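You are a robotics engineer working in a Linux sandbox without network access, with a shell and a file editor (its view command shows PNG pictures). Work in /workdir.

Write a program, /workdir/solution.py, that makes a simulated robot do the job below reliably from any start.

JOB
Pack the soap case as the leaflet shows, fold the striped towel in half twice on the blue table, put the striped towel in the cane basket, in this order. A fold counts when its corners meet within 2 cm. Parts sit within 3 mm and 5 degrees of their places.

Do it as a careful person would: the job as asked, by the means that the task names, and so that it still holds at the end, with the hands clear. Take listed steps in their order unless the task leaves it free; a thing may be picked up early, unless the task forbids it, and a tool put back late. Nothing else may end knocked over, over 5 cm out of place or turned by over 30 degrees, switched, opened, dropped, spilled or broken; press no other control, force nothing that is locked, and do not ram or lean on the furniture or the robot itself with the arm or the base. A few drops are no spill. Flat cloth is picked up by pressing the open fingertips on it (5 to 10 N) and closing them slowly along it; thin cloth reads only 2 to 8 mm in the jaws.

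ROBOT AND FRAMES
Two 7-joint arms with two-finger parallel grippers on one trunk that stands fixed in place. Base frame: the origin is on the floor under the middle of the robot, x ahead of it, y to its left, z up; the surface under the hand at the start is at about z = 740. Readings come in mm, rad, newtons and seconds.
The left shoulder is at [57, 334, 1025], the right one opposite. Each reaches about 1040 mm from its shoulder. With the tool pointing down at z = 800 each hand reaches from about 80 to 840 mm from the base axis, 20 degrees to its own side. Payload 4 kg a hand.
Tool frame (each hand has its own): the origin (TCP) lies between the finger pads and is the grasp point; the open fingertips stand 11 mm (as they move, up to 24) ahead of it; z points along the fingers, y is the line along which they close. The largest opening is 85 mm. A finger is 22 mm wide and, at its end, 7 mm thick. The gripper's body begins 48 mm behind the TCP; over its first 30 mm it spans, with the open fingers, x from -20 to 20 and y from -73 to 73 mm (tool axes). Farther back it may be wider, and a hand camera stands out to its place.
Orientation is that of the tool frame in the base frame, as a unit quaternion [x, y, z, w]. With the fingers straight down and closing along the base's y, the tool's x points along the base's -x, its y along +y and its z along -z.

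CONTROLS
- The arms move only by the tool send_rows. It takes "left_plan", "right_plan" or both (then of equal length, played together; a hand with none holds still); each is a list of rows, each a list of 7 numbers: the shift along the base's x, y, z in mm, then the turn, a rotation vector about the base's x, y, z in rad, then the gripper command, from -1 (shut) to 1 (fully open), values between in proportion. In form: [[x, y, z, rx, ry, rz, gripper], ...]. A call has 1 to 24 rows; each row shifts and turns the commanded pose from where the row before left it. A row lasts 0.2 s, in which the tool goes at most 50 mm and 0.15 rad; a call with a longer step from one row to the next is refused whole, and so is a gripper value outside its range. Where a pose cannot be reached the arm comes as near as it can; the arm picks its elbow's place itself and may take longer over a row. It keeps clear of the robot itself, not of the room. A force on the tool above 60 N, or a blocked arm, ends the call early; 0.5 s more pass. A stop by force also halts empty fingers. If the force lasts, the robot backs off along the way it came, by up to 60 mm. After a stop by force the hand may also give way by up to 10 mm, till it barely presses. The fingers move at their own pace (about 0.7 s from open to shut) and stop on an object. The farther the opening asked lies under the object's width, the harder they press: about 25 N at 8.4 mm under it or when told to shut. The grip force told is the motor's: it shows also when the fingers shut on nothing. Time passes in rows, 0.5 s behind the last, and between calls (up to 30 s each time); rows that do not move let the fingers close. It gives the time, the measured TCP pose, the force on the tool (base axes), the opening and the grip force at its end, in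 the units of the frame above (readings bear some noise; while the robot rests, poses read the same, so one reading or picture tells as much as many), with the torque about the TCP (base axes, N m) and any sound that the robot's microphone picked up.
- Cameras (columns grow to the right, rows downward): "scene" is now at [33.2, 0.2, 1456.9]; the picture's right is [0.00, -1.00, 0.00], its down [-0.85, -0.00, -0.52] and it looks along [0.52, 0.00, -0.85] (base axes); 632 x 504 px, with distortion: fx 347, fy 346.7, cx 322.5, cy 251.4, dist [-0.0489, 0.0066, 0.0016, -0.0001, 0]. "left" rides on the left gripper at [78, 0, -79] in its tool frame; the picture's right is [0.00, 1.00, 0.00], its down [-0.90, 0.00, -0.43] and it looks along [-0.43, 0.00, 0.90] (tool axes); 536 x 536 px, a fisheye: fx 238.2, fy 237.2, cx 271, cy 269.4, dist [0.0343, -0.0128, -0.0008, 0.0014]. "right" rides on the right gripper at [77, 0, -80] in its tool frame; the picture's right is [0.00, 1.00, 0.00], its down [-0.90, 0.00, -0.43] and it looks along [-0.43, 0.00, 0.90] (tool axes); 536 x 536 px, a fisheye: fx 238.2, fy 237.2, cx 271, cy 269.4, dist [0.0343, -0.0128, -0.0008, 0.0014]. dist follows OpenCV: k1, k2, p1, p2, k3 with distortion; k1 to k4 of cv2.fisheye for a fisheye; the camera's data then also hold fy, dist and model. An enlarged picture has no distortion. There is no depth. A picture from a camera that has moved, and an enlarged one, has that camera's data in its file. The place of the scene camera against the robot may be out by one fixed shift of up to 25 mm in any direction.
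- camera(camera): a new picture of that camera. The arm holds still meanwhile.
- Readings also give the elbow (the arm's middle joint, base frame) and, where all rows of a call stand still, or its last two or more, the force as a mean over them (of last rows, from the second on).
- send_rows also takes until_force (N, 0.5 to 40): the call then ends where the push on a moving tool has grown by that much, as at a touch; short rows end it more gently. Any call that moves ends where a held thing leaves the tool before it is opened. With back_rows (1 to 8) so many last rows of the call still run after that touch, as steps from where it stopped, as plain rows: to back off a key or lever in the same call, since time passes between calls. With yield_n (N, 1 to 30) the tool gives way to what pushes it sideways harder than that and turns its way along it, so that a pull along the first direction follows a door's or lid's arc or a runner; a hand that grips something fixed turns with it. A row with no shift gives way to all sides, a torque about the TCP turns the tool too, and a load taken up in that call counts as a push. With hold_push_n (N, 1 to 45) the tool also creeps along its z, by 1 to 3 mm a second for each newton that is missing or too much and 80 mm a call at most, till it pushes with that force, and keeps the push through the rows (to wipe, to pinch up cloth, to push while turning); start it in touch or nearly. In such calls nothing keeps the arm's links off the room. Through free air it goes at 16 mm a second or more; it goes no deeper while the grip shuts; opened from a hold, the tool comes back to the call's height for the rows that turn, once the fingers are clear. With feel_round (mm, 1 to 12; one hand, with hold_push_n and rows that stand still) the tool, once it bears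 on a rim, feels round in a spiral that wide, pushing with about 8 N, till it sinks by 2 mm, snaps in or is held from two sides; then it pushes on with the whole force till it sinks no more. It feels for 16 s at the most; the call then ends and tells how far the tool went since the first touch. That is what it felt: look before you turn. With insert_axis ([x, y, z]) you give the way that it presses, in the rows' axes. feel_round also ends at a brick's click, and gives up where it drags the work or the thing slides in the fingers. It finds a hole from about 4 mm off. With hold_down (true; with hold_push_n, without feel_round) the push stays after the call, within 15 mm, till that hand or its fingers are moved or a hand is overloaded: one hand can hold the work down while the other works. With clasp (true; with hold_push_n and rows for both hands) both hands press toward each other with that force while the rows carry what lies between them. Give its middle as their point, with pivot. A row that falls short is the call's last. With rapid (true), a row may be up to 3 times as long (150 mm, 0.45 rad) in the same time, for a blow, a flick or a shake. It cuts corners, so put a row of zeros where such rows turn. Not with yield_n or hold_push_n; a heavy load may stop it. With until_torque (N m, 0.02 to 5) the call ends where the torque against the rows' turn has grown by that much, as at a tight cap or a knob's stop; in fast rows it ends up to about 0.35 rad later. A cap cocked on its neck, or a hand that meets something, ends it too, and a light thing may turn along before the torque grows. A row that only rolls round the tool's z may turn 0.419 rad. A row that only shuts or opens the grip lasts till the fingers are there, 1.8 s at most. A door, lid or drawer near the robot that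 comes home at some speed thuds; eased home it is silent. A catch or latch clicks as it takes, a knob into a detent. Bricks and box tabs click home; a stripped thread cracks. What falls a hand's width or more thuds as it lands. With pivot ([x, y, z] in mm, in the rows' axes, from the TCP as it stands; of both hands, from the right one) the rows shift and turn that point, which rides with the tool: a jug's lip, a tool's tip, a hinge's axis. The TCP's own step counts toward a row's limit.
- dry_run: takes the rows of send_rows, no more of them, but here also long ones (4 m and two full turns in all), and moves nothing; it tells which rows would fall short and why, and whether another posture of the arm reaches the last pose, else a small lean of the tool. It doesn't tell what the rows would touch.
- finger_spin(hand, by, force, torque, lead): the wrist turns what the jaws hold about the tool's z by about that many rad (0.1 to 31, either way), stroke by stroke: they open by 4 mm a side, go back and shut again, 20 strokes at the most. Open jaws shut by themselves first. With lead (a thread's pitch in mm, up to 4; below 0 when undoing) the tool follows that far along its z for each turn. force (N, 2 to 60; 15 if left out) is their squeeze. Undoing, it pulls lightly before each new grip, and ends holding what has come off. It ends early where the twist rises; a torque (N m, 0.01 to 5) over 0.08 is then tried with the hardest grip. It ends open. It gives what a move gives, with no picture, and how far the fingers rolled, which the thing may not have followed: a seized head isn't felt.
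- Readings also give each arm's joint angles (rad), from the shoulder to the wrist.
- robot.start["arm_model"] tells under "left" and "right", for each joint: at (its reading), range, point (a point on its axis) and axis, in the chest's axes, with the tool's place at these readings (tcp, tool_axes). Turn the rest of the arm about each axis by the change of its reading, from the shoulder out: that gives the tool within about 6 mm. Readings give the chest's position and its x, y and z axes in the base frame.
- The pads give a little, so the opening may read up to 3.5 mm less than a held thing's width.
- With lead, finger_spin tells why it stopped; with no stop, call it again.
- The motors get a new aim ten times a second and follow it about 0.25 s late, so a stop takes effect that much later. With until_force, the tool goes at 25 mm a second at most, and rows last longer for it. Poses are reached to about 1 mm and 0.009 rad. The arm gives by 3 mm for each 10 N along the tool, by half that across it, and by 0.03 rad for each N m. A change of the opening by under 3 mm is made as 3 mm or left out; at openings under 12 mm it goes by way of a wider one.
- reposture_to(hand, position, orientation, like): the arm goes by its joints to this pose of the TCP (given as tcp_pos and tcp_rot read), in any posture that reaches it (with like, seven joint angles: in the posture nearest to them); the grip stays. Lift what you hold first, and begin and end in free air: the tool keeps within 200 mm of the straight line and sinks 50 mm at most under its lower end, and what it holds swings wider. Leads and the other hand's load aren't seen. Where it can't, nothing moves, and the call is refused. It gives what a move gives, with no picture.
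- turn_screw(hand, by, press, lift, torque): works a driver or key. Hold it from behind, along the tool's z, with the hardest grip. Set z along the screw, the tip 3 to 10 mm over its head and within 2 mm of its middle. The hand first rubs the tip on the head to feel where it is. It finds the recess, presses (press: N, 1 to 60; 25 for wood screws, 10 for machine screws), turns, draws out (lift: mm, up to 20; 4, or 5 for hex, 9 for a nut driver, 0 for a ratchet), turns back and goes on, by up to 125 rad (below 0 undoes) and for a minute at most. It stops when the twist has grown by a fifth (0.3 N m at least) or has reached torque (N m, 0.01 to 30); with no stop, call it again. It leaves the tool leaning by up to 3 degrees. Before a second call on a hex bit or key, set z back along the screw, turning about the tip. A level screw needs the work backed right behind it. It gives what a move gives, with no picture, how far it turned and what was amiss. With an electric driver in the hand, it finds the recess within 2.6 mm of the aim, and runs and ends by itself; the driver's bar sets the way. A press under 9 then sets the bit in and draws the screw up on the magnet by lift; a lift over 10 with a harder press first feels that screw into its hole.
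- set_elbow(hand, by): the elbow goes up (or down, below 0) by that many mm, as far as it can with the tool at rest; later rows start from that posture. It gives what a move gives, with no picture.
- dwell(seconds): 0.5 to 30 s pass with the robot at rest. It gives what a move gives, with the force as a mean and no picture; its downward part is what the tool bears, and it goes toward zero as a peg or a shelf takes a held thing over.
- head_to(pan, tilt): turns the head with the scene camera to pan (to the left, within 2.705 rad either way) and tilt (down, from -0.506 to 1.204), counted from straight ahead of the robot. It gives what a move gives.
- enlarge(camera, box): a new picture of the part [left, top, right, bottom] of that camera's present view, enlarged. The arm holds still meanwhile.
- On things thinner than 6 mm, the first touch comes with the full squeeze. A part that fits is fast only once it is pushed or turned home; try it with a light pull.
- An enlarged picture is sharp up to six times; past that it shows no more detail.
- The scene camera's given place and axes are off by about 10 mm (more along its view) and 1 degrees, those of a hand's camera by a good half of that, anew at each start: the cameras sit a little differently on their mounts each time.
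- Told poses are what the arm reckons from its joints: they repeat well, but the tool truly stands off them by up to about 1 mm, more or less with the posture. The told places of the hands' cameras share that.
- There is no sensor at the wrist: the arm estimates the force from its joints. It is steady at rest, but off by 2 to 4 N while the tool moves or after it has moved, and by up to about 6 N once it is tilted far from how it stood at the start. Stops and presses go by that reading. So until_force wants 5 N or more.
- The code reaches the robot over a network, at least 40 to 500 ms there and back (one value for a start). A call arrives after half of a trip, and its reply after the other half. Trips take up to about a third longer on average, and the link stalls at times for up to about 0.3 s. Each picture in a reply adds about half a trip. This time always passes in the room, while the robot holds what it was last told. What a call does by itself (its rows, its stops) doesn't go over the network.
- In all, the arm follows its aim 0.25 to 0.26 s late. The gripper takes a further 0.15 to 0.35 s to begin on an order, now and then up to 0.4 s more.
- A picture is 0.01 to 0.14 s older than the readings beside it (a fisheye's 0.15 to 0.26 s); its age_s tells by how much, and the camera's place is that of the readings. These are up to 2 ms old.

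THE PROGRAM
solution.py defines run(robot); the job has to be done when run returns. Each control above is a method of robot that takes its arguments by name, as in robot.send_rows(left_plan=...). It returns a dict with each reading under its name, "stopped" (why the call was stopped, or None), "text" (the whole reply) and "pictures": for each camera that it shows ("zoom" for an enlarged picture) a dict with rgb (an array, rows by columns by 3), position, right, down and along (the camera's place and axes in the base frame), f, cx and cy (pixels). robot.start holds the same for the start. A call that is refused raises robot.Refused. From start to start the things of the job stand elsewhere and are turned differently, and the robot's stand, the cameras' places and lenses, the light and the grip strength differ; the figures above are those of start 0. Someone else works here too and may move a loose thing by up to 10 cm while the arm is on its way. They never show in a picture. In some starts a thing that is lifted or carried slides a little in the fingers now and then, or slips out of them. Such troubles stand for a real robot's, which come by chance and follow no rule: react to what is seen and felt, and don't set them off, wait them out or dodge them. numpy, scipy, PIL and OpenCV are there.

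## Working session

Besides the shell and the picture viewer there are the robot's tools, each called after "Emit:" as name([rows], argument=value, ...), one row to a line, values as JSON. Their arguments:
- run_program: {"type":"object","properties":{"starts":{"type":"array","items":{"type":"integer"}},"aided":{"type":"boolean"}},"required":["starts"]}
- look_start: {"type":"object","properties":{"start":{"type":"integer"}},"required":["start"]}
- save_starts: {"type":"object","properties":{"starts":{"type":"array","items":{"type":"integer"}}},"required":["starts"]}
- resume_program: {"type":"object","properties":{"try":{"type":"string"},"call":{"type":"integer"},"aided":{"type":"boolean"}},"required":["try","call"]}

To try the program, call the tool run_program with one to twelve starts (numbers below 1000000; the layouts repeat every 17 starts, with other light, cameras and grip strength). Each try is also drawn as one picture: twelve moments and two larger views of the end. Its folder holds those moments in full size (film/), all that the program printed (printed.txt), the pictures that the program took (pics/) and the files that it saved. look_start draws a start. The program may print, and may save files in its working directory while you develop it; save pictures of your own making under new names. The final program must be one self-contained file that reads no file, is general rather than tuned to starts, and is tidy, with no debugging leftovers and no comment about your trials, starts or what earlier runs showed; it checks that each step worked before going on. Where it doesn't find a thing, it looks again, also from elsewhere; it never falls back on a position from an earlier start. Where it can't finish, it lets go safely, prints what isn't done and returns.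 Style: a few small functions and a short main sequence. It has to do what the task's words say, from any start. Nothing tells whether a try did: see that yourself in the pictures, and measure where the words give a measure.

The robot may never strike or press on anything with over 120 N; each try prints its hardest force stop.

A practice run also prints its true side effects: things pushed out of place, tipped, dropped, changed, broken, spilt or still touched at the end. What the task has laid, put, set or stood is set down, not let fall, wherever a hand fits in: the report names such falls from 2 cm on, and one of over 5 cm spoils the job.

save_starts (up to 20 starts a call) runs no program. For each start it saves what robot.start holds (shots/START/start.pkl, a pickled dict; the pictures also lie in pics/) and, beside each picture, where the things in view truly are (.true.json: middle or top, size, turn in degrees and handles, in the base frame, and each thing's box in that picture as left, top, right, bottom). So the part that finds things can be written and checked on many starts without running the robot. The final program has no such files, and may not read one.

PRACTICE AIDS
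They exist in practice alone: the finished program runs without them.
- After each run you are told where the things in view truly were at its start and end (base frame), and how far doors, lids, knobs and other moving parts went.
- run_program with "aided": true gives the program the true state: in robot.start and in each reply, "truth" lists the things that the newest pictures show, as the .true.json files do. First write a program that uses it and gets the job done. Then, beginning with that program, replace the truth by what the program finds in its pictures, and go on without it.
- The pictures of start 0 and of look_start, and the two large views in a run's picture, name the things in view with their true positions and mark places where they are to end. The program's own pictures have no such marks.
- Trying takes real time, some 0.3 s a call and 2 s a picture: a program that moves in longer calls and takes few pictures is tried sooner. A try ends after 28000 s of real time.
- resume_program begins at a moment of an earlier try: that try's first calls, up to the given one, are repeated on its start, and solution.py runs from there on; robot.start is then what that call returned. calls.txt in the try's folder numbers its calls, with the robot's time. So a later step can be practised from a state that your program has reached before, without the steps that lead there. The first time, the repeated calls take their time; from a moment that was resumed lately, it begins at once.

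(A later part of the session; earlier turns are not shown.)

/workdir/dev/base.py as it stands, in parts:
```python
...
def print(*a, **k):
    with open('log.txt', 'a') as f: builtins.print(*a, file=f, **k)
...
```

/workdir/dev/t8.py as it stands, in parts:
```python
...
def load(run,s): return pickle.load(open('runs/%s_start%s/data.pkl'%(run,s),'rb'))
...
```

```bash
cd /workdir && cat src/d_case.py
```

```text
# ---------------------------------------------------------------- the soap case

SURVEY_POINTS = ((580, 300), (560, 450), (500, 150), (680, 330))
ASIDE = ((0, 0, 0), (0, 0, 0), (-45, 30, 10), (20, -55, 10), (-45, -45, 30), (30, 55, 30), (0, 0, 0))  # out of a lamp's glare


def above(frame):
    return camera_over(frame[:3, 3], 210, np.pi / 2)


def measure(view, part, around, reach):
    """The pose of a part that stands within reach of a point, or None."""
    frame = spot(view, part, around, reach)
    if frame is None:
        return None
    frame, met = trace(view, part, frame)
    margin('measure ' + part.name, met)  # dev
    if part is STRAINER and strainer_holes(view, frame):
        return (fit_holes(view, frame, (0, 1, 5)) or [frame])[0]
    return frame if met > .5 else None


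def strainer_holes(view, frame):
    """The best fit of the strainer's holes, though a camera that is not yet calibrated may misjudge its distance."""
    fits = []
    for nearer in (0, .07, -.07):
        start = trace(view, STRAINER, pose((view.frame - frame)[:3, 3] * nearer) @ frame)[0]
        fits.append(fit_holes(view, trace(view, STRAINER, start, range(6), (5, 3, 1.5))[0]))
        if fits[-1] and len(fits[-1][1]) > .9 * len(HOLES):
            break
    return max(filter(None, fits), key=lambda fit: len(fit[1]), default=None)


def survey(rig, known, needed):
    """Look over the parts from high up, from one place after another till the needed one shows."""
    rig.rise(LEFT)
    for point in SURVEY_POINTS:
        rig.go(LEFT, camera_over(point, 390, np.pi / 2), settle=2)
        view = rig.look()
        seen = {part.name: spot(view, part, at(view.frame[:3, 3]), 300) for part in (CASE, *(part for part, _ in LEAFLET))}
        known.update({name: frame for name, frame in seen.items() if frame is not None})
        if seen[needed.name] is not None:
            return
    raise Trouble(f'the {needed.name} is not to be seen')


def locate(rig, known, part, vantage):
    """Measure a part from the tool pose that vantage gives for it, following it if it is no longer where it was."""
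    for aside in ASIDE:
        if part.name not in known:
            survey(rig, known, part)
        before = known.pop(part.name)
        rig.go(LEFT, pose(aside) @ vantage(before), settle=2)
        view = rig.look()
        frame = measure(view, part, before[:3, 3], 30)
        if frame is None:
            frame = measure(view, part, before[:3, 3], 130)
        if frame is not None:
            known[part.name] = frame
            if apart(frame, before) < 20 and abs(wrap(heading(frame[:, 0]) - heading(before[:, 0]), np.pi)) < .25:
                return frame, view
    raise Trouble(f'the {part.name} could not be measured')


def calibrate(rig, known):
    """Find how the left camera sits on its hand by looking at the strainer's holes from three sides."""
    for _ in range(4):
        sightings = []
        for yaw, shift, height in ((1.6, (40, -30, 0), 200), (4.4, (0, 0, 0), 175), (3.0, (-10, 50, 0), 220)):
            frame, view = locate(rig, known, STRAINER, lambda f: camera_over(f[:3, 3] + shift, height, yaw))
            holes = strainer_holes(view, frame)
            sightings += [(view, *holes)] if holes else []
        if len(sightings) == 3:
            mount, error = fit_mount(sightings)
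            margin('mount', error)  # dev
            if error < .45:
                rig.mount[LEFT] = mount
                known.clear()
                return
    raise Trouble("the hand's camera could not be calibrated")


def room_for_fingers(known, part, yaw):
    """The least gap between the open fingers round a part and the other parts."""
    centre = known[part.name][:3, 3]
    tips = [centre + turn(Z * yaw) @ (x, side * (part.span / 2 + 14), 0) for x in (-11, 11) for side in (1, -1)]
    gaps = [25]
    for other in (CASE, *(p for p, _ in LEAFLET)):
        if other is not part and other.name in known:
            local = abs(apply(np.linalg.inv(known[other.name]), tips))
            gaps.append(np.maximum(local[:, 0] - other.length / 2, local[:, 1] - other.width / 2).min())
    return min(gaps)


def grasp_pose(known, part, frame):
    """Where the tool takes a part. Far out it leans, which keeps the camera off the leaflet."""
    if part.length == part.width:
        yaws = np.arange(.4, 3, .2)
    else:
        across = heading(frame[:, 0]) + np.pi / 2 * (part is STRAINER)
        yaws = [yaw for yaw in across % np.pi + np.array([0, np.pi]) if .2 < yaw < 5.6]
    far = frame[0, 3] > 680
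    liked = np.pi if part is STRAINER else 1.0 if far else 1.8
    yaw = min(yaws, key=lambda a: abs(a - liked) - room_for_fingers({**known, part.name: frame}, part, a) / 5)
    pitch = .25 * (far and np.cos(yaw) < -.6 and part is not LID)
    rotation = in_reach(LEFT, pose(at(frame[:3, 3], 45), lean(down(yaw)[:, 0], pitch) @ down(yaw)))[:3, :3]
    tips = frame[:3, 3] + Z * (part.tips + 11 * abs(rotation[2, 0]))
    return pose(tips - rotation[:, 2] * tips_ahead(part.span), rotation)


def holds(rig, part):
    return max(part.span - 5, .7) < rig.opening(LEFT) < part.span + 3


def squared(held, part):
    """The pose in the hand once the jaws have centred the part and squared it to their pads."""
    up = held[:3, 2] * (1, 0, 1) / np.hypot(held[0, 2], held[2, 2])
    axes = (Y, np.cross(up, Y), up) if part is STRAINER else (np.cross(-Y, up), -Y, up)
    return pose(held[:3, 3] * (1, 0, 1), np.array(axes).T)


def grip(rig, part, frame, grasp):
    """Come down round a part and shut the jaws. Gives its pose in the tool's frame."""
    rig.asked[LEFT] = min(85, max(part.span + 13, 30))
    rig.go(LEFT, raised(grasp, CLEAR - part.tips), raised(grasp, 44 - part.tips), step=35, settle=0)
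    if rig.feel(LEFT, grasp) > 3:
        raise Trouble(f'the fingers met something on the way to the {part.name}')
    rig.jaws(0, LEFT, rows=4)
    log('   grip', rig.opening(LEFT), rig.state['left_grip_force'], (rig.tool(LEFT) - grasp)[:3, 3].round(1))  # dev
    if not holds(rig, part):
        raise Trouble(f'the {part.name} is not in the jaws')
    return squared(np.linalg.inv(rig.tool(LEFT)) @ frame, part)


def let_go(rig):
    rig.jaws(np.clip(rig.opening(LEFT) + 8, 20, 85), LEFT)
    rig.rise(LEFT, CLEAR + 45)


def seen_in_hand(rig, view, part, held):
    """The part's pose in the hand as the picture shows it, for it may have slid."""
    def shown(points):
        return points[:, 0] > 25 if part is LID else (abs(points[:, 0]) > 11) | (points[:, 2] < part.tips - 10)

    tool = rig.tool(LEFT)
    if not holds(rig, part):
        raise Trouble(f'the {part.name} has slipped out')
    if part is STRAINER:
        holes = fit_holes(view, tool @ held)
        seen, met = (holes[0], 1) if holes else (None, 0)
    else:
        seen, met = trace(view, part, tool @ held, (0,), shown=shown, on_table=False)
    inhand(rig, part, tool @ held, tool @ held if seen is None else seen, met)  # dev
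    margin('inhand ' + part.name, met)  # dev
    if met < .2:
        raise Trouble(f'the {part.name} lies askew in the jaws')
    return np.linalg.inv(tool) @ seen


def case_axes(frame):
    """The case's frame with x toward the robot's right, as on the leaflet."""
    return frame if frame[1, 0] < 0 else frame @ pose(rotation=turn(Z * np.pi))


def by_holes(view, case):
    """The case's pose made finer by the holes of the strainer in it, if enough of them show."""
    holes = fit_holes(view, raised(case, 4), (0, 1, 5))
    return raised(holes[0], -4) if holes and apart(holes[0], case) < 2 else case


def find_case(rig, known, vantage, filled):
    """The case's pose and the picture it came from."""
    before = known.get(CASE.name)  # dev
    case, view = locate(rig, known, CASE, vantage)
    if filled:
        case = by_holes(view, case)
    else:
        case = trace(rig.closer(view, apply(case, CASE.hull)), CASE, case, searches=(1.5, 1))[0]
    known[CASE.name] = case_axes(case)
    note(rig, 'case', CASE, case, before)  # dev
    return known[CASE.name], view


def tool_for(place, held):
    """The tool pose that puts a held part in its place; of the two ways round, the one that suits the wrist."""
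    ways = [place @ pose(rotation=turn(Z * half)) @ np.linalg.inv(held) for half in (0, np.pi)]
    return min(ways, key=lambda tool: abs(hand_yaw(LEFT, tool) - 2.4))


def aim(rig, known, part, held):
    """Bring the held part near the case and look at both. Gives the case's pose and the pose in the hand."""
    def vantage(case):
        rotation = tool_for(case, held)[:3, :3]
        shift, height = (5, 180) if part is LID else (-15, 210)
        return pose(at(case[:3, 3] + flat(rotation[:, 0]) * shift, height) - rotation @ CAMERA, rotation)

    if part is not LID:
        case, view = find_case(rig, known, vantage, part is not STRAINER)
        return case, seen_in_hand(rig, view, part, held)
    case = known[CASE.name]
    rig.go(LEFT, vantage(case), settle=2)
    view, side = rig.look(), rig.tool(LEFT)[:3, 0] @ case[:3, 0]
    seen, met = trace(view, CASE, case, shown=lambda points: points[:, 0] * side > 30)
    log('   case under lid', (seen - case)[:2, 3].round(1), round(met, 2))  # dev
    margin('under lid met', met); margin('under lid apart', apart(seen, case))  # dev
    if met < .6 or apart(seen, case) > 2:
        raise Trouble('the soap case has moved')
    return case, seen_in_hand(rig, view, part, held)


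def close_case(rig, place, held):
    """Hook one corner of the held lid over the case's rim, push the case into line with it and lower the rest."""
    near = np.sign(place[:3, :2].T @ (SHOULDER[LEFT] - place[:3, 3]))

    def lid(outward, height, tilt):
        step = np.r_[near * outward, height, -near[1] * tilt / 38, near[0] * tilt / 85, 0]
        return tool_for(nudge(place, step), held)

    rig.rise(LEFT, lid(0, 14, 0)[2, 3] - TABLE)
    rig.go(LEFT, lid(2.6, CLEAR - 22, 0), lid(2.6, 26, 4), step=30, settle=0)
    rig.feel(LEFT, lid(2.6, 4, 4), step=3)
    rim = 10 + (rig.tool(LEFT) - lid(2.6, 10, 4))[2, 3]
    log('   rim %.1f' % rim, (rig.tool(LEFT) - lid(2.6, 10, 4))[:2, 3].round(1), sound(rig))  # dev
    margin('rim', rim)  # dev
    if not holds(rig, LID) or not 6 < rim < 17:
        raise Trouble("the lid does not meet the case's rim")
    path = [lid(2.6, rim + 2, 4), lid(-2.5, rim + 2, 4), lid(-3.5, rim - 3, 1.8), lid(-4, rim - 7, 0)]
    rig.play(rig.plan({LEFT: path}, 1.5, 0), until_force=15)
    rig.feel(LEFT, lid(-4, rim - 18, 0), step=1.5, force=10)
    log('   sunk %.1f' % (rig.tool(LEFT) - lid(-4, rim, 0))[2, 3], (rig.tool(LEFT) - lid(-4, rim, 0))[:2, 3].round(1))  # dev
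    margin('sunk', (rig.tool(LEFT) - lid(-4, rim, 0))[2, 3])  # dev
    if not -14 < (rig.tool(LEFT) - lid(-4, rim, 0))[2, 3] < -7.5:
        raise Trouble('the lid does not go over the rim')
    return pose(place[:3, :2] @ near * -3.5)


def insert(rig, part, place, held):
    """Lower the held part into its place, trying a little to each side if it meets the rim."""
    goal, depth = tool_for(place, held), TABLE + RIM - place[2, 3]
    rig.go(LEFT, raised(goal, depth + CLEAR - RIM), raised(goal, depth + 18), step=30, settle=0)
    for shift in ((0, 0), (1, 0), (-1, 0), (0, 1), (0, -1), (1, 1), (-1, -1), (1, -1), (-1, 1)):
        target = pose(place[:3, :2] @ shift * .8) @ goal
        rig.go(LEFT, raised(target, depth + 4), step=10, settle=0)
        missing = rig.feel(LEFT, raised(target, -1), step=3) - 1
        log('   down', shift, 'missing %.1f' % missing, (rig.tool(LEFT) - target)[:2, 3].round(1), sound(rig))  # dev
        if not holds(rig, part):
            return
        if missing < depth / 2:
            rig.feel(LEFT, raised(target, -8), step=1.5, force=6)
            return
    raise Trouble(f'the {part.name} does not go in')


def put_back(rig, part, grasp):
    """Set what the hand may still hold down where it was taken."""
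    if holds(rig, part):
        rig.rise(LEFT, grasp[2, 3] - TABLE + CLEAR)
        rig.go(LEFT, raised(grasp, CLEAR), raised(grasp, 20), step=30, settle=0)
        rig.feel(LEFT, raised(grasp, -3))
    let_go(rig)


def carry_in(rig, known, part, where):
    """Take a part from the table and set it in its place in the case."""
    rig.asked[LEFT] = min(85, max(part.span + 13, 30))
    frame, _ = locate(rig, known, part, lambda f: raised(grasp_pose(known, part, f), CLEAR + 5 - part.tips))
    note(rig, 'pick', part, frame)  # dev
    grasp = grasp_pose(known, part, frame)
    try:
        held = grip(rig, part, frame, grasp)
        rig.go(LEFT, raised(grasp, 12), raised(grasp, CLEAR), step=20, settle=0)
        case, held = aim(rig, known, part, held)
        if part is LID:
            known[CASE.name] = close_case(rig, case @ pose(where), held) @ case
        else:
            insert(rig, part, case @ pose(where), held)
    except Trouble:
        put_back(rig, part, grasp)
        raise
    let_go(rig)


def found_in_case(view, part, case, where):
    """The pose of a part that stands at or near its place in the case, or None."""
    place = case @ pose(where)
    if part is STRAINER:
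        return (fit_holes(view, place) or [None])[0]
    holes = find_holes(view, raised(case, 4), 1.5)[0]
    log('   holes under', np.sum(np.linalg.norm((holes - where)[:, :2], axis=1) < 16))  # dev
    if np.sum(np.linalg.norm((holes - where)[:, :2], axis=1) < 16) > 5:
        return None
    if part.length == part.width:
        frame = by_circles(view, part, place)
        met = trace(view, part, frame, searches=(1,), on_table=False)[1]
    else:
        frame, met = trace(view, part, by_colour(view, part, place), searches=(1.5, 1), on_table=False)
    share = view.share(view.sample(grid(raised(frame, part.top), 9, 9, 2)))
    own = np.maximum(share[part.colour], share['glare']).mean()
    log('   top', round(met, 2), round(own, 2)); found_in_case.q = met, own  # dev
    margin('incase ' + part.name, met + own)  # dev
    return frame if met + own > 1.2 else None


def lid_on_case(view, place):
    """The lid's place and its pose, or None. If it lies level at the right height, it has centred the case under it."""
    frame, met = max((trace(view, LID, nudge(place, (0, 0, height, 0, pitch, 0)), (0, 1, 2, 4, 5), (5, 3, 1.5))
                      for height, pitch in ((0, 0), (5, .06), (5, -.06), (10, 0))), key=lambda fit: fit[1])
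    log('   lid', (np.linalg.inv(place) @ frame)[:3, 3].round(1), 'pitch %.1f met %.2f' % (np.degrees(frame[2, 0]), met))  # dev
    margin('lid met', met); margin('lid z', frame[2, 3] - place[2, 3]); margin('lid pitch', abs(frame[2, 0]))  # dev
    share = view.share(view.sample(grid(raised(place, 35), 75, 26, 2)))
    if met < .6 or np.maximum(share['copper'] + share['gold'], share['glare']).mean() < .62:
        return place, None
    return frame if -4 < frame[2, 3] - place[2, 3] < 2.8 and abs(frame[2, 0]) < .03 else place, frame


def inspect(rig, known, part, where):
    """Look straight down on the part's place. Gives that place and the part's pose, or None if it is not there."""
    for _ in range(3):
        before = known[CASE.name]
        rig.go(LEFT, camera_over(apply(before, where), 190, hand_yaw(LEFT, rig.tool(LEFT))), settle=2)
        view = rig.look()
        if part is LID:
            return lid_on_case(view, before @ pose(where))
        case, met = trace(view, CASE, before, searches=(3, 1.5))
        log('   case met', round(met, 2), round(apart(case, before), 1))  # dev
        margin('case met', met)  # dev
        if met > .55 and apart(case, before) < 2.5:
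            known[CASE.name] = case = by_holes(view, case)
            note(rig, 'case', CASE, case, before)  # dev
            return case @ pose(where), found_in_case(view, part, case, where)
        find_case(rig, known, above, part is not STRAINER)
    raise Trouble('the soap case does not stay in its place')


def misplaced(place, frame):
    """How far a part is from its place, as a share of what is allowed."""
    offset = np.linalg.inv(place) @ frame
    return max(np.linalg.norm(offset[:3, 3]) / 3, np.linalg.norm(Rotation.from_matrix(offset[:3, :3]).as_rotvec()) / .087)


def adjust(rig, part, frame, place):
    """Take a part that stands a little off in the case, with the fingertips above the rim, and set it right."""
    part = part._replace(tips=24) if part.span > 10 and part is not LID else part
    upright = pose(rotation=down(np.pi / 2 * (part is STRAINER))) @ pose(-Z * (part.tips + tips_ahead(part.span)))
    grasp = tool_for(frame, np.linalg.inv(upright))
    held = grip(rig, part, frame, grasp)
    if part is LID:
        close_case(rig, place, held)
    else:
        rig.go(LEFT, raised(grasp, 4), raised(tool_for(place, held), 4), step=4)
        rig.feel(LEFT, raised(tool_for(place, held), -3), step=1.5, force=6)
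    let_go(rig)


def pack(rig, known, part, where):
    """Get one part into its place, looking each time how it has come to stand."""
    place = frame = None
    for attempt in range(6):
        try:
            if frame is None:
                carry_in(rig, known, part, where)
            else:
                adjust(rig, part, frame, place)
        except Trouble as trouble:
            print(f'Trying again: {trouble}.')
            log('TROUBLE', trouble)  # dev
            let_go(rig)
            find_case(rig, known, above, part is not STRAINER)
        place, frame = inspect(rig, known, part, where)
        report(rig, part, place, frame); frame is None or margin('misplaced ' + part.name, misplaced(place, frame))  # dev
        if frame is not None and misplaced(place, frame) < .5 + .08 * attempt:
            known.pop(part.name, None)
            return
    raise Trouble(f'the {part.name} is not in its place')


def pack_case(rig):
    known = {}
    calibrate(rig, known)
    survey(rig, known, CASE)
    for part, where in LEAFLET:
        pack(rig, known, part, where)
```

```bash
cd /workdir && ls runs | tail -14 && cat runs/076_start5771/printed.txt && sed -n 85,112p runs/076_start5771/calls.txt | cut -c1-260 && cat src/c_motion.py
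```

```text
074_start5759
075_start5751
076_start5760
076_start5761
076_start5762
076_start5763
076_start5764
076_start5765
076_start5766
076_start5767
076_start5768
076_start5769
076_start5770
076_start5771
Trying again: the left hand did not get to its place.
The job is done.
85 153.7 s camera
86 156.3 s send_rows
87 157.5 s send_rows
88 160.2 s send_rows
89 161.8 s send_rows
90 164.0 s send_rows
91 165.4 s send_rows
92 167.1 s send_rows
93 167.3 s camera
94 169.6 s send_rows
95 169.9 s camera
96 171.7 s send_rows
97 174.1 s send_rows
98 176.3 s send_rows
99 179.2 s send_rows
100 180.1 s send_rows
101 181.9 s send_rows
102 182.9 s send_rows
103 184.7 s send_rows
104 186.7 s send_rows
105 187.1 s camera
106 188.9 s send_rows
107 189.3 s camera
108 191.6 s send_rows
109 191.9 s camera
110 193.8 s send_rows
111 194.1 s camera
112 195.8 s send_rows
# ---------------------------------------------------------------- moving

LEFT, RIGHT = HANDS = ('left', 'right')
SIDE = {LEFT: 1, RIGHT: -1}
SHOULDER = {hand: np.array([57, 334 * SIDE[hand], 1025]) for hand in HANDS}
CAMERA = np.array([78.0, 0, -79])
EASY_JOINTS = [-.36, .37, -.6, 1.62, .22, 1.21, 1.29]
CLEAR = 75  # nothing that lies on the table reaches this high


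def down(yaw):
    """Fingers straight down. At yaw 0 the hand's camera is on the robot's side of the hand."""
    return turn(Z * yaw) @ np.diag([-1.0, 1, -1])


def lean(direction, angle):
    """The turn that makes downward fingers point a little along a horizontal direction."""
    return turn(np.cross(direction, Z) * angle)


def tips_ahead(opening):
    return np.sqrt(57.15 ** 2 - (opening / 2 - 4.9) ** 2) - 32


def hand_yaw(hand, frame):
    """The yaw as in down(), counted through the range that this wrist can roll."""
    return SIDE[hand] * ((SIDE[hand] * heading(-frame[:3, 0]) + .3) % (2 * np.pi) - .3)


def raised(frame, height):
    return pose(Z * height) @ frame


def in_reach(hand, frame):
    """The same place, with the fingers leaning outward as far as the arm needs to get there."""
    shoulder, point = SHOULDER[hand], frame[:3, 3]
    for angle in np.arange(0, .8, .01):
        rotation = lean(flat(point - shoulder), angle) @ frame[:3, :3]
        if np.linalg.norm(point - 310 * rotation[:, 2] - shoulder) < 719:
            break
    return pose(point, rotation)


class Rig:
    """The robot with its latest readings."""

    def __init__(self, robot):
        self.robot, self.state = robot, robot.start
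        self.asked = {hand: 85.0 for hand in HANDS}
        self.mount = {name: np.zeros(6) for name in (LEFT, RIGHT, 'scene')}
        self.table = {}

    def tool(self, hand):
        return pose(self.state[hand + '_tcp_pos'], Rotation.from_quat(self.state[hand + '_tcp_rot']).as_matrix())

    def opening(self, hand):
        return self.state[hand + '_opening']

    def look(self, camera=LEFT):
        picture = self.robot.camera(camera=camera)['pictures'][camera]
        view = View(picture, self.mount[camera], self.table.get(camera))
        self.table[camera] = view.table
        keep(self, camera, picture)  # dev
        return view

    def closer(self, view, points):
        """An enlarged picture of these points of the left hand's present view."""
        pixels = view.project(points)
        middle, half = (pixels.min(0) + pixels.max(0)) / 2, np.ptp(pixels, axis=0).max() / 2 + 8
        box = np.clip(np.r_[middle - half, middle + half], 0, len(view.rgb) - 1)
        picture = self.robot.enlarge(camera=LEFT, box=[int(x) for x in box])['pictures']['zoom']
        keep(self, 'zoom', picture)  # dev
        return View(picture, self.mount[LEFT], view.table)

    def row(self, hand, shift=(0, 0, 0), spin=(0, 0, 0)):
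        return [float(x) for x in (*shift, *spin, np.clip(self.asked[hand] / 42.5 - 1, -1, 1))]

    def play(self, plans, **options):
        """Send the rows of one or both hands. Gives the reason if they were stopped."""
        for first in range(0, len(next(iter(plans.values()))), 24):
            rows = {hand + '_plan': plan[first:first + 24] for hand, plan in plans.items()}
            self.state = self.robot.send_rows(**rows, **options)
            if self.state['stopped']:
                'changed by as much' in self.state['stopped'] or log('    stop', self.state['stopped'][:70])  # dev
                return self.state['stopped']
        return None

    def plan(self, paths, step, settle):
        """Rows that take each hand through its list of poses, all hands in time with each other."""
        plans = {hand: [] for hand in paths}
        now = {hand: self.tool(hand) for hand in paths}
        for goals in zip(*paths.values()):
            legs = {}
            for hand, goal in zip(paths, goals):
                roll = hand_yaw(hand, goal) - hand_yaw(hand, now[hand])
                tilt = Rotation.from_matrix(goal[:3, :3] @ (turn(Z * roll) @ now[hand][:3, :3]).T).as_rotvec()
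                legs[hand] = goal[:3, 3] - now[hand][:3, 3], roll, tilt
                now[hand] = goal
            count = int(max(1 + max(np.linalg.norm(shift) / step, np.hypot(roll, np.linalg.norm(tilt)) / .14)
                            for shift, roll, tilt in legs.values()))
            for hand, (shift, roll, tilt) in legs.items():
                turns = [turn(turn(Z * roll * (s - 1)) @ tilt * s) @ turn(Z * roll * s) for s in np.linspace(0, 1, count + 1)]
                plans[hand] += [self.row(hand, shift / count, Rotation.from_matrix(b @ a.T).as_rotvec())
                                for a, b in zip(turns, turns[1:])]
        return {hand: rows + [self.row(hand)] * settle for hand, rows in plans.items()}

    def move(self, paths, step=45, settle=1):
        """Follow the paths through free air and make sure that the hands arrive."""
        for _ in range(2):
            stop = self.play(self.plan(paths, step, settle))
            paths = {hand: path[-1:] for hand, path in paths.items()}
            if stop and 'left the tool' not in stop:
                break
            if not stop and all(np.linalg.norm((self.tool(hand) - goal)[:3, 3]) < 15 for hand, (goal,) in paths.items()):
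                return
            stop or why(self, paths)  # dev
        raise Trouble(f'the {" or the ".join(paths)} hand did not get to its place')

    def go(self, hand, *path, **options):
        self.move({hand: [in_reach(hand, frame) for frame in path]}, **options)

    def feel(self, hand, goal, step=5, force=7):
        """Go slowly toward a pose till something is touched. Gives the height that was still missing."""
        self.play(self.plan({hand: [goal]}, step, 0), until_force=force)
        return self.tool(hand)[2, 3] - goal[2, 3]

    def jaws(self, opening, *hands, rows=3):
        self.asked.update({hand: opening for hand in hands})
        self.play({hand: [self.row(hand)] * rows for hand in hands})

    def rise(self, hand, height=CLEAR + 30, step=30):
        """Go straight up till the tool point is this high above the table."""
        tool = self.tool(hand)
        if tool[2, 3] < TABLE + height - 1:
            self.go(hand, raised(tool, TABLE + height - tool[2, 3]), step=step, settle=0)

    def ready(self, hand, point):
        """Bring an arm, by its joints, into the posture that leaves its wrist the widest roll."""
        self.state = self.robot.reposture_to(
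            hand=hand, position=list(point), like=EASY_JOINTS,
            orientation=Rotation.from_matrix(down(SIDE[hand] * np.pi / 2)).as_quat().tolist())


def camera_over(point, height, yaw):
    """The tool pose that puts the hand's camera this high above a point of the table."""
    return pose(at(point, height) - down(yaw) @ CAMERA, down(yaw))
```

```bash
cd /workdir && cat dev/t39.py && cat src/a_head.py
```

```text
exec(open('dev/t8.py').read())
exec(open('src/c_motion.py').read()); exec(open('src/d_case.py').read())
log=lambda *a:None
import collections
NAMES = {'soap case': 'copper soap case', 'lid': 'copper case lid', 'strainer': 'soap strainer'}
PARTS={p.name:p for p,_ in LEAFLET}
def both(v,part,c):
    f=spot(v,part,c,30)
    if f is None: return None
    g,m=trace(v,part,f); h,n=trace(v,part,g,searches=(2,1.5),on_table=False)
    w=trace(v,part,pose((5,4,0))@g,searches=(1.5,),on_table=False)[1]
    return m,n,np.linalg.norm(g[:2,3]-c[:2]),np.linalg.norm(h[:2,3]-c[:2]),w
P=pics('076','5769'); m,t=offline_mount(P)
for p in P:
    if p['name'][:3] in ('125','139'): print(np.round(both(View(p,m,t),HENNA,np.array([439,457,740.])),2))
R=collections.defaultdict(list)
for r in ('050','057','058','060'):
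  for d in sorted(glob.glob('runs/%s_start*'%r)):
    for k in load(r,d.split('start')[-1]):
        for n in k['notes']:
            if n[0]=='pick' and n[1]!='strainer':
                t=k['truth'].get(NAMES.get(n[1],n[1])); b=t and both(getview(k),PARTS[n[1]],at(t['centre']))
                if b: R[n[1]].append(b)
np.set_printoptions(suppress=True,precision=2)
for n in R: print(n,len(R[n])); print(np.percentile(R[n],(0,10,50,90,100),axis=0).T)
"""Pack the soap case, fold the striped towel twice and put it in the cane basket.

Lengths are mm and angles rad, in the robot's base frame. A pose is a 4x4 matrix.
"""
import re
from collections import namedtuple
from itertools import product

import cv2
import numpy as np
from scipy.ndimage import gaussian_filter1d
from scipy.optimize import least_squares
from scipy.spatial.transform import Rotation

TABLE = 740.0
X, Y, Z = np.eye(3)


class Trouble(Exception):
    """A step did not work."""


# ---------------------------------------------------------------- geometry

def turn(vector):
    return Rotation.from_rotvec(vector).as_matrix()


def pose(position=(0, 0, 0), rotation=np.eye(3)):
    matrix = np.eye(4)
    matrix[:3, :3], matrix[:3, 3] = rotation, position
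    return matrix


def at(point, height=0.0):
    """The point that lies this high over the table, above the given one."""
    return np.array([point[0], point[1], TABLE + height])


def standing(point, yaw, height=0.0):
    return pose(at(point, height), turn(Z * yaw))


def apply(frame, points):
    return np.asarray(points, float) @ frame[:3, :3].T + frame[:3, 3]


def nudge(frame, step):
    """Shift and turn a frame by six numbers given in its own axes."""
    return frame @ pose(step[:3], turn(step[3:]))


def heading(vector):
    return np.arctan2(vector[1], vector[0])


def flat(vector):
    return np.array([vector[0], vector[1], 0.0]) / np.hypot(vector[0], vector[1])


def wrap(angle, period=2 * np.pi):
    return (angle + period / 2) % period - period / 2


def apart(a, b):
    """Horizontal distance of two poses."""
    return np.linalg.norm(a[:2, 3] - b[:2, 3])


def outline(length, width, height, radius=0.0):
    """Points round a level rectangle whose corners are rounded off."""
    points = []
    for quarter, (a, b) in enumerate(((1, 1), (-1, 1), (-1, -1), (1, -1))):
        for angle in (quarter + np.linspace(0, 1, 9 if radius else 1)) * np.pi / 2:
            points.append((a * (length / 2 - radius) + radius * np.cos(angle),
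                           b * (width / 2 - radius) + radius * np.sin(angle), height))
    return points


def solid(length, width, radius, *levels):
    """A convex body from its outline at several (height, inset) levels."""
    return [point for height, inset in levels
            for point in outline(length - 2 * inset, width - 2 * inset, height, max(radius - inset, 0))]
```

```bash
cd /workdir && ls runs/076_start5771 runs/076_start5771/pics | head -120 | tr '\n' ' '; cat dev/t31.py; cat dev/t8.py | head -60
```

```text
runs/076_start5771: calls.txt film film.png pics printed.txt solution.py  runs/076_start5771/pics: 000_left.json 000_left.png 000_right.json 000_right.png 000_scene.json 000_scene.png 005_left.json 005_left.png 008_left.json 008_left.png 011_left.json 011_left.png 013_left.json 013_left.png 016_left.json 016_left.png 019_left.json 019_left.png 026_left.json 026_left.png 027_zoom.json 027_zoom.png 038_left.json 038_left.png 040_left.json 040_left.png 048_left.json 048_left.png 058_left.json 058_left.png 061_left.json 061_left.png 069_left.json 069_left.png 079_left.json 079_left.png 081_left.json 081_left.png 088_left.json 088_left.png 098_left.json 098_left.png 100_left.json 100_left.png 108_left.json 108_left.png 117_left.json 117_left.png 119_left.json 119_left.png 131_left.json 131_left.png 133_left.json 133_left.png 136_left.json 136_left.png 138_left.json 138_left.png 145_left.json 145_left.png 154_left.json 154_left.png 157_left.json 157_left.png 161_left.json 161_left.png 163_left.json 163_left.png 165_left.json 165_left.png 182_left.json 182_left.png 186_left.json 186_left.png 203_left.json 203_left.png 205_right.json 205_right.png 208_right.json 208_right.png 211_left.json 211_left.png 213_left.json 213_left.png 219_left.json 219_left.png 223_right.json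 223_right.png 231_right.json 231_right.png 236_right.json 236_right.png exec(open('dev/t8.py').read())
exec(open('src/c_motion.py').read()); exec(open('src/d_case.py').read())
log=lambda *a:None
P=pics(sys.argv[1],sys.argv[2]); m,t=offline_mount(P); ims=[]
for p in P:
    if p['name'].split('_')[0] in sys.argv[3:]:
        v=View(p,m if 'left' in p['name'] else np.zeros(6)); c=at(v.frame[:3,3])
        im=np.ascontiguousarray(top(v,c,190,190,1,5)); cv2.putText(im,p['name'],(5,20),0,.6,(255,255,0),2); ims.append(im)
save(ims,'a1.png',4)
import pickle,glob,sys,time
exec(open('src/a_head.py').read()); exec(open('src/b_vision.py').read()); log=print; margin=lambda *a: None
def getview(k): return View(k['pic'],k['mount'] if k['cam']=='left' else np.zeros(6),k['table'][k['cam']])
def load(run,s): return pickle.load(open('runs/%s_start%s/data.pkl'%(run,s),'rb'))
def top(v,c,hx,hy,s=1,z=2): return v.sample(grid(standing(c,0,z),hx,hy,s))[::-1,::-1]
def mark(im,c,hx,hy,s,p,col=(0,255,0)): cv2.circle(im,(int((hy-(p[1]-c[1]))/s),int((hx-(p[0]-c[0]))/s)),2,col,-1)
def save(ims,name,cols):
    h=max(i.shape[0] for i in ims); w=max(i.shape[1] for i in ims); ims=[np.pad(np.clip(i,0,255).astype(np.uint8),((0,h-i.shape[0]),(0,w-i.shape[1]),(0,0))) for i in ims]
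    while len(ims)%cols: ims.append(ims[0]*0)
    cv2.imwrite('my/'+name,np.vstack([np.hstack(ims[i:i+cols]) for i in range(0,len(ims),cols)])[...,::-1])
import json
def pics(run,s):
    out=[]
    for f in sorted(glob.glob('runs/%s_start%s/pics/*.png'%(run,s))):
        p=json.load(open(f[:-3]+'json')); p['rgb']=cv2.imread(f)[...,::-1].copy(); p['name']=f.split('/')[-1][:-4]; out.append(p)
    return out
def offline_mount(P):
    "mount and table colour from the first pictures of an unaided try"
    L=[p for p in P if p['name'].endswith('left') and not p['name'].startswith('000')]; table=View(L[0]).table; S=[]
    for p in L[1:6]:
        v=View(p,np.zeros(6),table)
        if v.frame[2,3]>TABLE+260: continue
        f=measure(v,STRAINER,at(v.frame[:3,3]),130); h=f is not None and strainer_holes(v,f)
        if h: S.append((v,*h))
        if len(S)==3: break
    return fit_mount(S)[0],table
```

```bash
cd /workdir && python3 - <<'E'
import json,glob,numpy as np
for f in sorted(glob.glob('runs/076_start5771/pics/*_left.json')):
    p=json.load(open(f)); print(f[-14:-5], np.round(p['position']), np.round(p['along'],2), np.round(p['right'],2))
E
awk '{print}' runs/076_start5771/calls.txt | sed -n 20,165p | awk '{printf "%s:%s:%s ", $1,$2,substr($4,1,3)}'
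```

```text
/000_left [ 406.  250. 1117.] [ 0.43 -0.   -0.9 ] [ 0.  1. -0.]
/005_left [ 579.  301. 1130.] [ 0.    0.44 -0.9 ] [-1. -0. -0.]
/008_left [466. 129. 941.] [-0.01  0.43 -0.9 ] [-1.   -0.03  0.  ]
/011_left [430. 162. 916.] [-0.13 -0.41 -0.9 ] [ 0.95 -0.31  0.  ]
/013_left [426. 218. 960.] [-0.43  0.06 -0.9 ] [-0.14 -0.99 -0.  ]
/016_left [ 580.  301. 1132.] [ 0.    0.42 -0.91] [-1.  0. -0.]
/019_left [512. 157. 924.] [-0.43  0.04 -0.9 ] [-0.1  -0.99  0.  ]
/026_left [524. 152. 950.] [-0.43 -0.   -0.9 ] [-0. -1.  0.]
/038_left [538. 154. 930.] [-0.43 -0.03 -0.9 ] [ 0.05 -1.    0.  ]
/040_left [797. 394. 939.] [-0.19  0.06 -0.98] [-0.31 -0.95  0.  ]
/048_left [538. 171. 950.] [-0.01  0.19 -0.98] [-1.   -0.05 -0.  ]
/058_left [535. 218. 931.] [-0.02  0.43 -0.9 ] [-1.   -0.05 -0.  ]
/061_left [621. 309. 920.] [-0.09  0.42 -0.9 ] [-0.98 -0.21  0.01]
/069_left [537. 170. 950.] [-0.02  0.43 -0.9 ] [-1.   -0.06 -0.01]
/079_left [537. 177. 931.] [-0.02  0.43 -0.9 ] [-1.   -0.05 -0.  ]
/081_left [558. 246. 923.] [-0.1   0.42 -0.9 ] [-0.97 -0.23 -0.  ]
/088_left [537. 171. 951.] [-0.02  0.42 -0.91] [-1.   -0.05 -0.  ]
/098_left [540. 131. 930.] [-0.02  0.43 -0.9 ] [-1.   -0.05  0.  ]
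/100_left [685. 257. 924.] [-0.1   0.42 -0.9 ] [-0.97 -0.22  0.  ]
/108_left [538. 171. 949.] [-0.02  0.43 -0.9 ] [-1.   -0.05  0.  ]
/117_left [542.  92. 930.] [-0.02  0.43 -0.9 ] [-1.   -0.05  0.  ]
/119_left [682. 103. 912.] [-0.04  0.43 -0.9 ] [-0.99 -0.1  -0.  ]
/131_left [539. 154. 951.] [-0.    0.43 -0.9 ] [-1.  0.  0.]
/133_left [539. 155. 930.] [ 0.01  0.43 -0.9 ] [-1.    0.   -0.01]
/136_left [683. 102. 913.] [-0.05  0.43 -0.9 ] [-0.99 -0.11  0.  ]
/138_left [658. 102. 913.] [-0.04  0.43 -0.9 ] [-0.99 -0.1   0.  ]
/145_left [539. 150. 920.] [-0.02  0.43 -0.9 ] [-1.   -0.04  0.  ]
/154_left [542. 152. 931.] [-0.02  0.43 -0.9 ] [-1.   -0.05  0.  ]
/157_left [ 469.   -0. 1069.] [-0.43  0.   -0.9 ] [-0. -1. -0.]
/161_left [ 584.  -50. 1061.] [-0.43  0.   -0.9 ] [-0. -1.  0.]
/163_left [ 583. -150. 1061.] [-0.43 -0.   -0.9 ] [-0. -1.  0.]
/165_left [542. -36. 919.] [-0.05  0.43 -0.9 ] [-0.99 -0.11  0.  ]
/182_left [ 525. -151. 1001.] [-0.43  0.   -0.9 ] [ 0. -1. -0.]
/186_left [ 494. -148.  917.] [-0.44  0.12 -0.89] [-0.26 -0.97 -0.  ]
/203_left [ 531.  -58. 1000.] [-0.44  0.   -0.9 ] [-0. -1. -0.]
/211_left [ 535.  -68. 1000.] [-0.43 -0.   -0.9 ] [-0. -1.  0.]
/213_left [547. -62. 919.] [-0.43 -0.   -0.9 ] [-0. -1.  0.]
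/219_left [ 449.  -67. 1000.] [-0.43  0.   -0.9 ] [-0.01 -1.    0.  ]
20:49.7:cam 21:50.5:enl 22:52.5:sen 23:53.7:sen 24:56.7:sen 25:58.3:sen 26:60.5:sen 27:61.9:sen 28:63.5:sen 29:63.8:cam 30:67.1:sen 31:67.4:cam 32:69.0:sen 33:70.8:sen 34:73.0:sen 35:74.8:sen 36:77.9:sen 37:78.2:cam 38:79.9:sen 39:81.1:sen 40:83.7:sen 41:85.3:sen 42:87.1:sen 43:88.5:sen 44:90.2:sen 45:90.5:cam 46:93.1:sen 47:93.5:cam 48:94.9:sen 49:96.7:sen 50:98.9:sen 51:100.7:sen 52:102.8:sen 53:103.1:cam 54:105.2:sen 55:106.3:sen 56:109.2:sen 57:110.8:sen 58:112.5:sen 59:114.0:sen 60:115.5:sen 61:115.9:cam 62:118.3:sen 63:118.7:cam 64:120.0:sen 65:122.2:sen 66:124.4:sen 67:126.3:sen 68:127.9:sen 69:128.2:cam 70:130.7:sen 71:131.9:sen 72:134.5:sen 73:136.1:sen 74:137.9:sen 75:139.3:sen 76:140.9:sen 77:141.2:cam 78:143.7:sen 79:144.0:cam 80:145.3:sen 81:147.3:sen 82:149.5:sen 83:151.3:sen 84:153.4:sen 85:153.7:cam 86:156.3:sen 87:157.5:sen 88:160.2:sen 89:161.8:sen 90:164.0:sen 91:165.4:sen 92:167.1:sen 93:167.3:cam 94:169.6:sen 95:169.9:cam 96:171.7:sen 97:174.1:sen 98:176.3:sen 99:179.2:sen 100:180.1:sen 101:181.9:sen 102:182.9:sen 103:184.7:sen 104:186.7:sen 105:187.1:cam 106:188.9:sen 107:189.3:cam 108:191.6:sen 109:191.9:cam 110:193.8:sen 111:194.1:cam 112:195.8:sen 113:198.3:sen 114:200.3:sen 115:202.2:sen 116:203.9:sen 117:204.3:cam 118:206.3:sen 119:208.9:sen 120:212.5:sen 121:214.8:sen 122:216.4:sen 123:217.8:sen 124:219.4:sen 125:219.8:cam 126:221.3:sen 127:224.7:sen 128:225.1:cam 129:227.1:sen 130:228.9:sen 131:229.2:cam 132:231.6:sen 133:232.0:cam 134:236.1:sen 135:236.3:cam 136:237.9:sen 137:240.3:sen 138:258.9:sen 139:260.7:sen 140:262.5:sen 141:264.3:sen 142:265.8:sen 143:271.0:sen 144:274.7:sen 145:276.9:sen 146:279.3:sen 147:280.6:sen 148:284.4:sen 149:284.8:cam 150:288.9:sen 151:290.9:sen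 152:291.3:cam 153:292.9:sen 154:295.2:sen 155:304.6:sen 156:306.5:sen 157:308.3:sen 158:310.1:sen 159:311.6:sen 160:316.2:sen 161:322.0:sen 162:323.6:sen 163:325.8:sen 164:328.2:sen 165:332.8:sen 
```

```bash
cd /workdir && cat > solution.py <<'E'
def run(robot):
    print(robot.start['text'][:900])
E
cat dev/build.sh; ls dev | tr '\n' ' '
```

```text
#!/bin/bash
# dev build: sources + dev tools + given files (the last one defines main/run)
cd /workdir; cat src/[a-z]_*.py dev/devtools.py dev/tw2.py $@ > solution.py; python3 -c "exec(open('solution.py').read())"
base.py bl.sh build.sh crop.py d1.py dat.py devtools.py e1.py e2.py e3.py e4.py e_cloth_ridge.py f_towel_049.py f_towel_ridge.py final.sh final_061.py final_068.py final_070.py final_074.py fitleaf.py kin.py last.sh leaf.py logs.sh m1.py m10.py m11.py m12.py m13.py m14.py m15.py m2.py m3.py m4.py m5.py m6.py m7.py m8.py m9.py mg.py mnt.py mont.py mounts.py pics.py r1.py r2.py r5.py r6.py rect.py t1.py t10.py t11.py t12.py t13.py t14.py t15.py t16.py t17.py t18.py t19.py t2.py t20.py t21.py t22.py t23.py t24.py t25.py t26.py t27.py t28.py t29.py t3.py t30.py t31.py t32.py t33.py t34.py t35.py t36.py t37.py t38.py t39.py t4.py t5.py t6.py t7.py t8.py t9.py tl.sh tl2.sh tw.py tw2.py tw_mirror.py util.py v.py 
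```

Emit:
resume_program(try="076_start5771", call=99)

```text
start 5771: the program ran to its end; ended at 179 s after 0 calls; force stops 0; side effects: none; picture: runs/077_start5771/film.png
truly, at the start (base frame, mm): copper soap case middle [539.0, 154.0, 756.0], turned -87.0 degrees; soap strainer middle [435.0, 165.0, 761.0], turned -97.0 degrees; laurel soap middle [749.0, 412.0, 757.0], turned -21.0 degrees; rose soap middle [604.0, 386.0, 757.0], turned 101.0 degrees; pumice stone middle [540.0, 321.0, 757.0], turned -22.0 degrees; henna pot middle [666.0, 335.0, 757.0], turned 7.0 degrees; copper case lid middle [674.0, 178.0, 769.0], turned -83.0 degrees; striped towel middle [560.0, -150.0, 741.0], its own corners [[393.0, 40.0, 741.0], [441.0, -358.0, 741.0], [718.0, -335.0, 741.0], [669.0, 63.0, 741.0]], 100% lying open; blue table top [700.0, -120.0, 740.0], turned -90.0 degrees; hamam basket top [581.0, -533.0, 745.0], turned -73.0 degrees; cane basket middle [581.0, -533.0, 760.0], turned -73.0 degrees
truly, at the end (base frame, mm): copper soap case middle [539.0, 154.0, 756.0], turned -87.0 degrees; soap strainer middle [539.0, 155.0, 765.0], turned -87.0 degrees; laurel soap middle [536.0, 215.0, 767.0], turned -87.0 degrees; rose soap middle [538.0, 177.0, 767.0], turned 93.0 degrees; pumice stone middle [541.0, 129.0, 767.0], turned -32.0 degrees; henna pot middle [542.0, 91.0, 767.0], turned -4.0 degrees; copper case lid middle [649.0, 178.0, 769.0], turned -84.0 degrees; striped towel middle [560.0, -150.0, 741.0], its own corners [[393.0, 40.0, 741.0], [441.0, -358.0, 741.0], [718.0, -335.0, 741.0], [669.0, 63.0, 741.0]], 100% lying open; blue table top [700.0, -120.0, 740.0], turned -90.0 degrees; hamam basket top [581.0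, -533.0, 745.0], turned -73.0 degrees; leaflet middle [882.0, 113.0, 873.0], turned -97.0 degrees; cane basket middle [581.0, -533.0, 760.0], turned -73.0 degrees
time: 179.2
left_tcp_pos: [674.4, 177.3, 835.8]
left_tcp_rot: [0.748, -0.664, -0.001, -0.002]
left_contact_force: [-0.2, 1.7, -0.7]
left_torque: [-0.14, -0.09, 0.06]
left_opening: 0.0
left_grip_force: 20.1
left_joint angles: [0.108, 0.984, -0.33, 1.005, 0.297, 1.194, 1.044]
left_elbow: [408.0, 297.9, 1259.8]
right_tcp_pos: [420.1, -380.3, 1040.4]
right_tcp_rot: [0.707, 0.707, 0.0, -0.001]
right_contact_force: [-0.8, 0.7, -0.1]
right_torque: [0.05, -0.03, -0.1]
right_opening: 85.1
right_grip_force: 0.0
right_joint angles: [-0.653, 0.197, -0.613, 1.698, 0.115, 1.285, 1.587]
right_elbow: [117.9, -382.9, 1437.9]
left joints allow a turn about the tool's z of: [2.269, -4.712]
chest position: [-0.1, 0.1, 1024.8]
chest axes: [[1.0, 0.0, 0.0], [0.0, 1.0, 0.0], [0.0, 0.0, 1.0]]
head pan, tilt: [-0.187, 0.991]
stopped in row 5 (left hand): the held thing left the tool; the commanded pose is now th
```

```bash
cd /workdir && cat > solution.py <<'E'
def run(robot):
    print(robot.start['left_tcp_pos'], robot.start['left_opening'], robot.start['stopped'])
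E
```

```text
(no output)
```

Emit:
resume_program(try="076_start5771", call=100)

```text
start 5771: the program ran to its end; ended at 180 s after 0 calls; force stops 0; side effects: none; picture: runs/078_start5771/film.png
truly, at the start (base frame, mm): copper soap case middle [539.0, 154.0, 756.0], turned -87.0 degrees; soap strainer middle [435.0, 165.0, 761.0], turned -97.0 degrees; laurel soap middle [749.0, 412.0, 757.0], turned -21.0 degrees; rose soap middle [604.0, 386.0, 757.0], turned 101.0 degrees; pumice stone middle [540.0, 321.0, 757.0], turned -22.0 degrees; henna pot middle [666.0, 335.0, 757.0], turned 7.0 degrees; copper case lid middle [674.0, 178.0, 769.0], turned -83.0 degrees; striped towel middle [560.0, -150.0, 741.0], its own corners [[393.0, 40.0, 741.0], [441.0, -358.0, 741.0], [718.0, -335.0, 741.0], [669.0, 63.0, 741.0]], 100% lying open; blue table top [700.0, -120.0, 740.0], turned -90.0 degrees; hamam basket top [581.0, -533.0, 745.0], turned -73.0 degrees; cane basket middle [581.0, -533.0, 760.0], turned -73.0 degrees
truly, at the end (base frame, mm): copper soap case middle [539.0, 154.0, 756.0], turned -87.0 degrees; soap strainer middle [539.0, 155.0, 765.0], turned -87.0 degrees; laurel soap middle [536.0, 215.0, 767.0], turned -87.0 degrees; rose soap middle [538.0, 177.0, 767.0], turned 93.0 degrees; pumice stone middle [541.0, 129.0, 767.0], turned -32.0 degrees; henna pot middle [542.0, 91.0, 767.0], turned -4.0 degrees; copper case lid middle [649.0, 178.0, 769.0], turned -84.0 degrees; striped towel middle [560.0, -150.0, 741.0], its own corners [[393.0, 40.0, 741.0], [441.0, -358.0, 741.0], [718.0, -335.0, 741.0], [669.0, 63.0, 741.0]], 100% lying open; blue table top [700.0, -120.0, 740.0], turned -90.0 degrees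; hamam basket top [581.0, -533.0, 745.0], turned -73.0 degrees; leaflet middle [882.0, 113.0, 873.0], turned -97.0 degrees; cane basket middle [581.0, -533.0, 760.0], turned -73.0 degrees
[674.3, 177.1, 836.6] 0.0 stopped in row 1 (left hand): the held thing left the tool; the commanded pose is now the measured one
```

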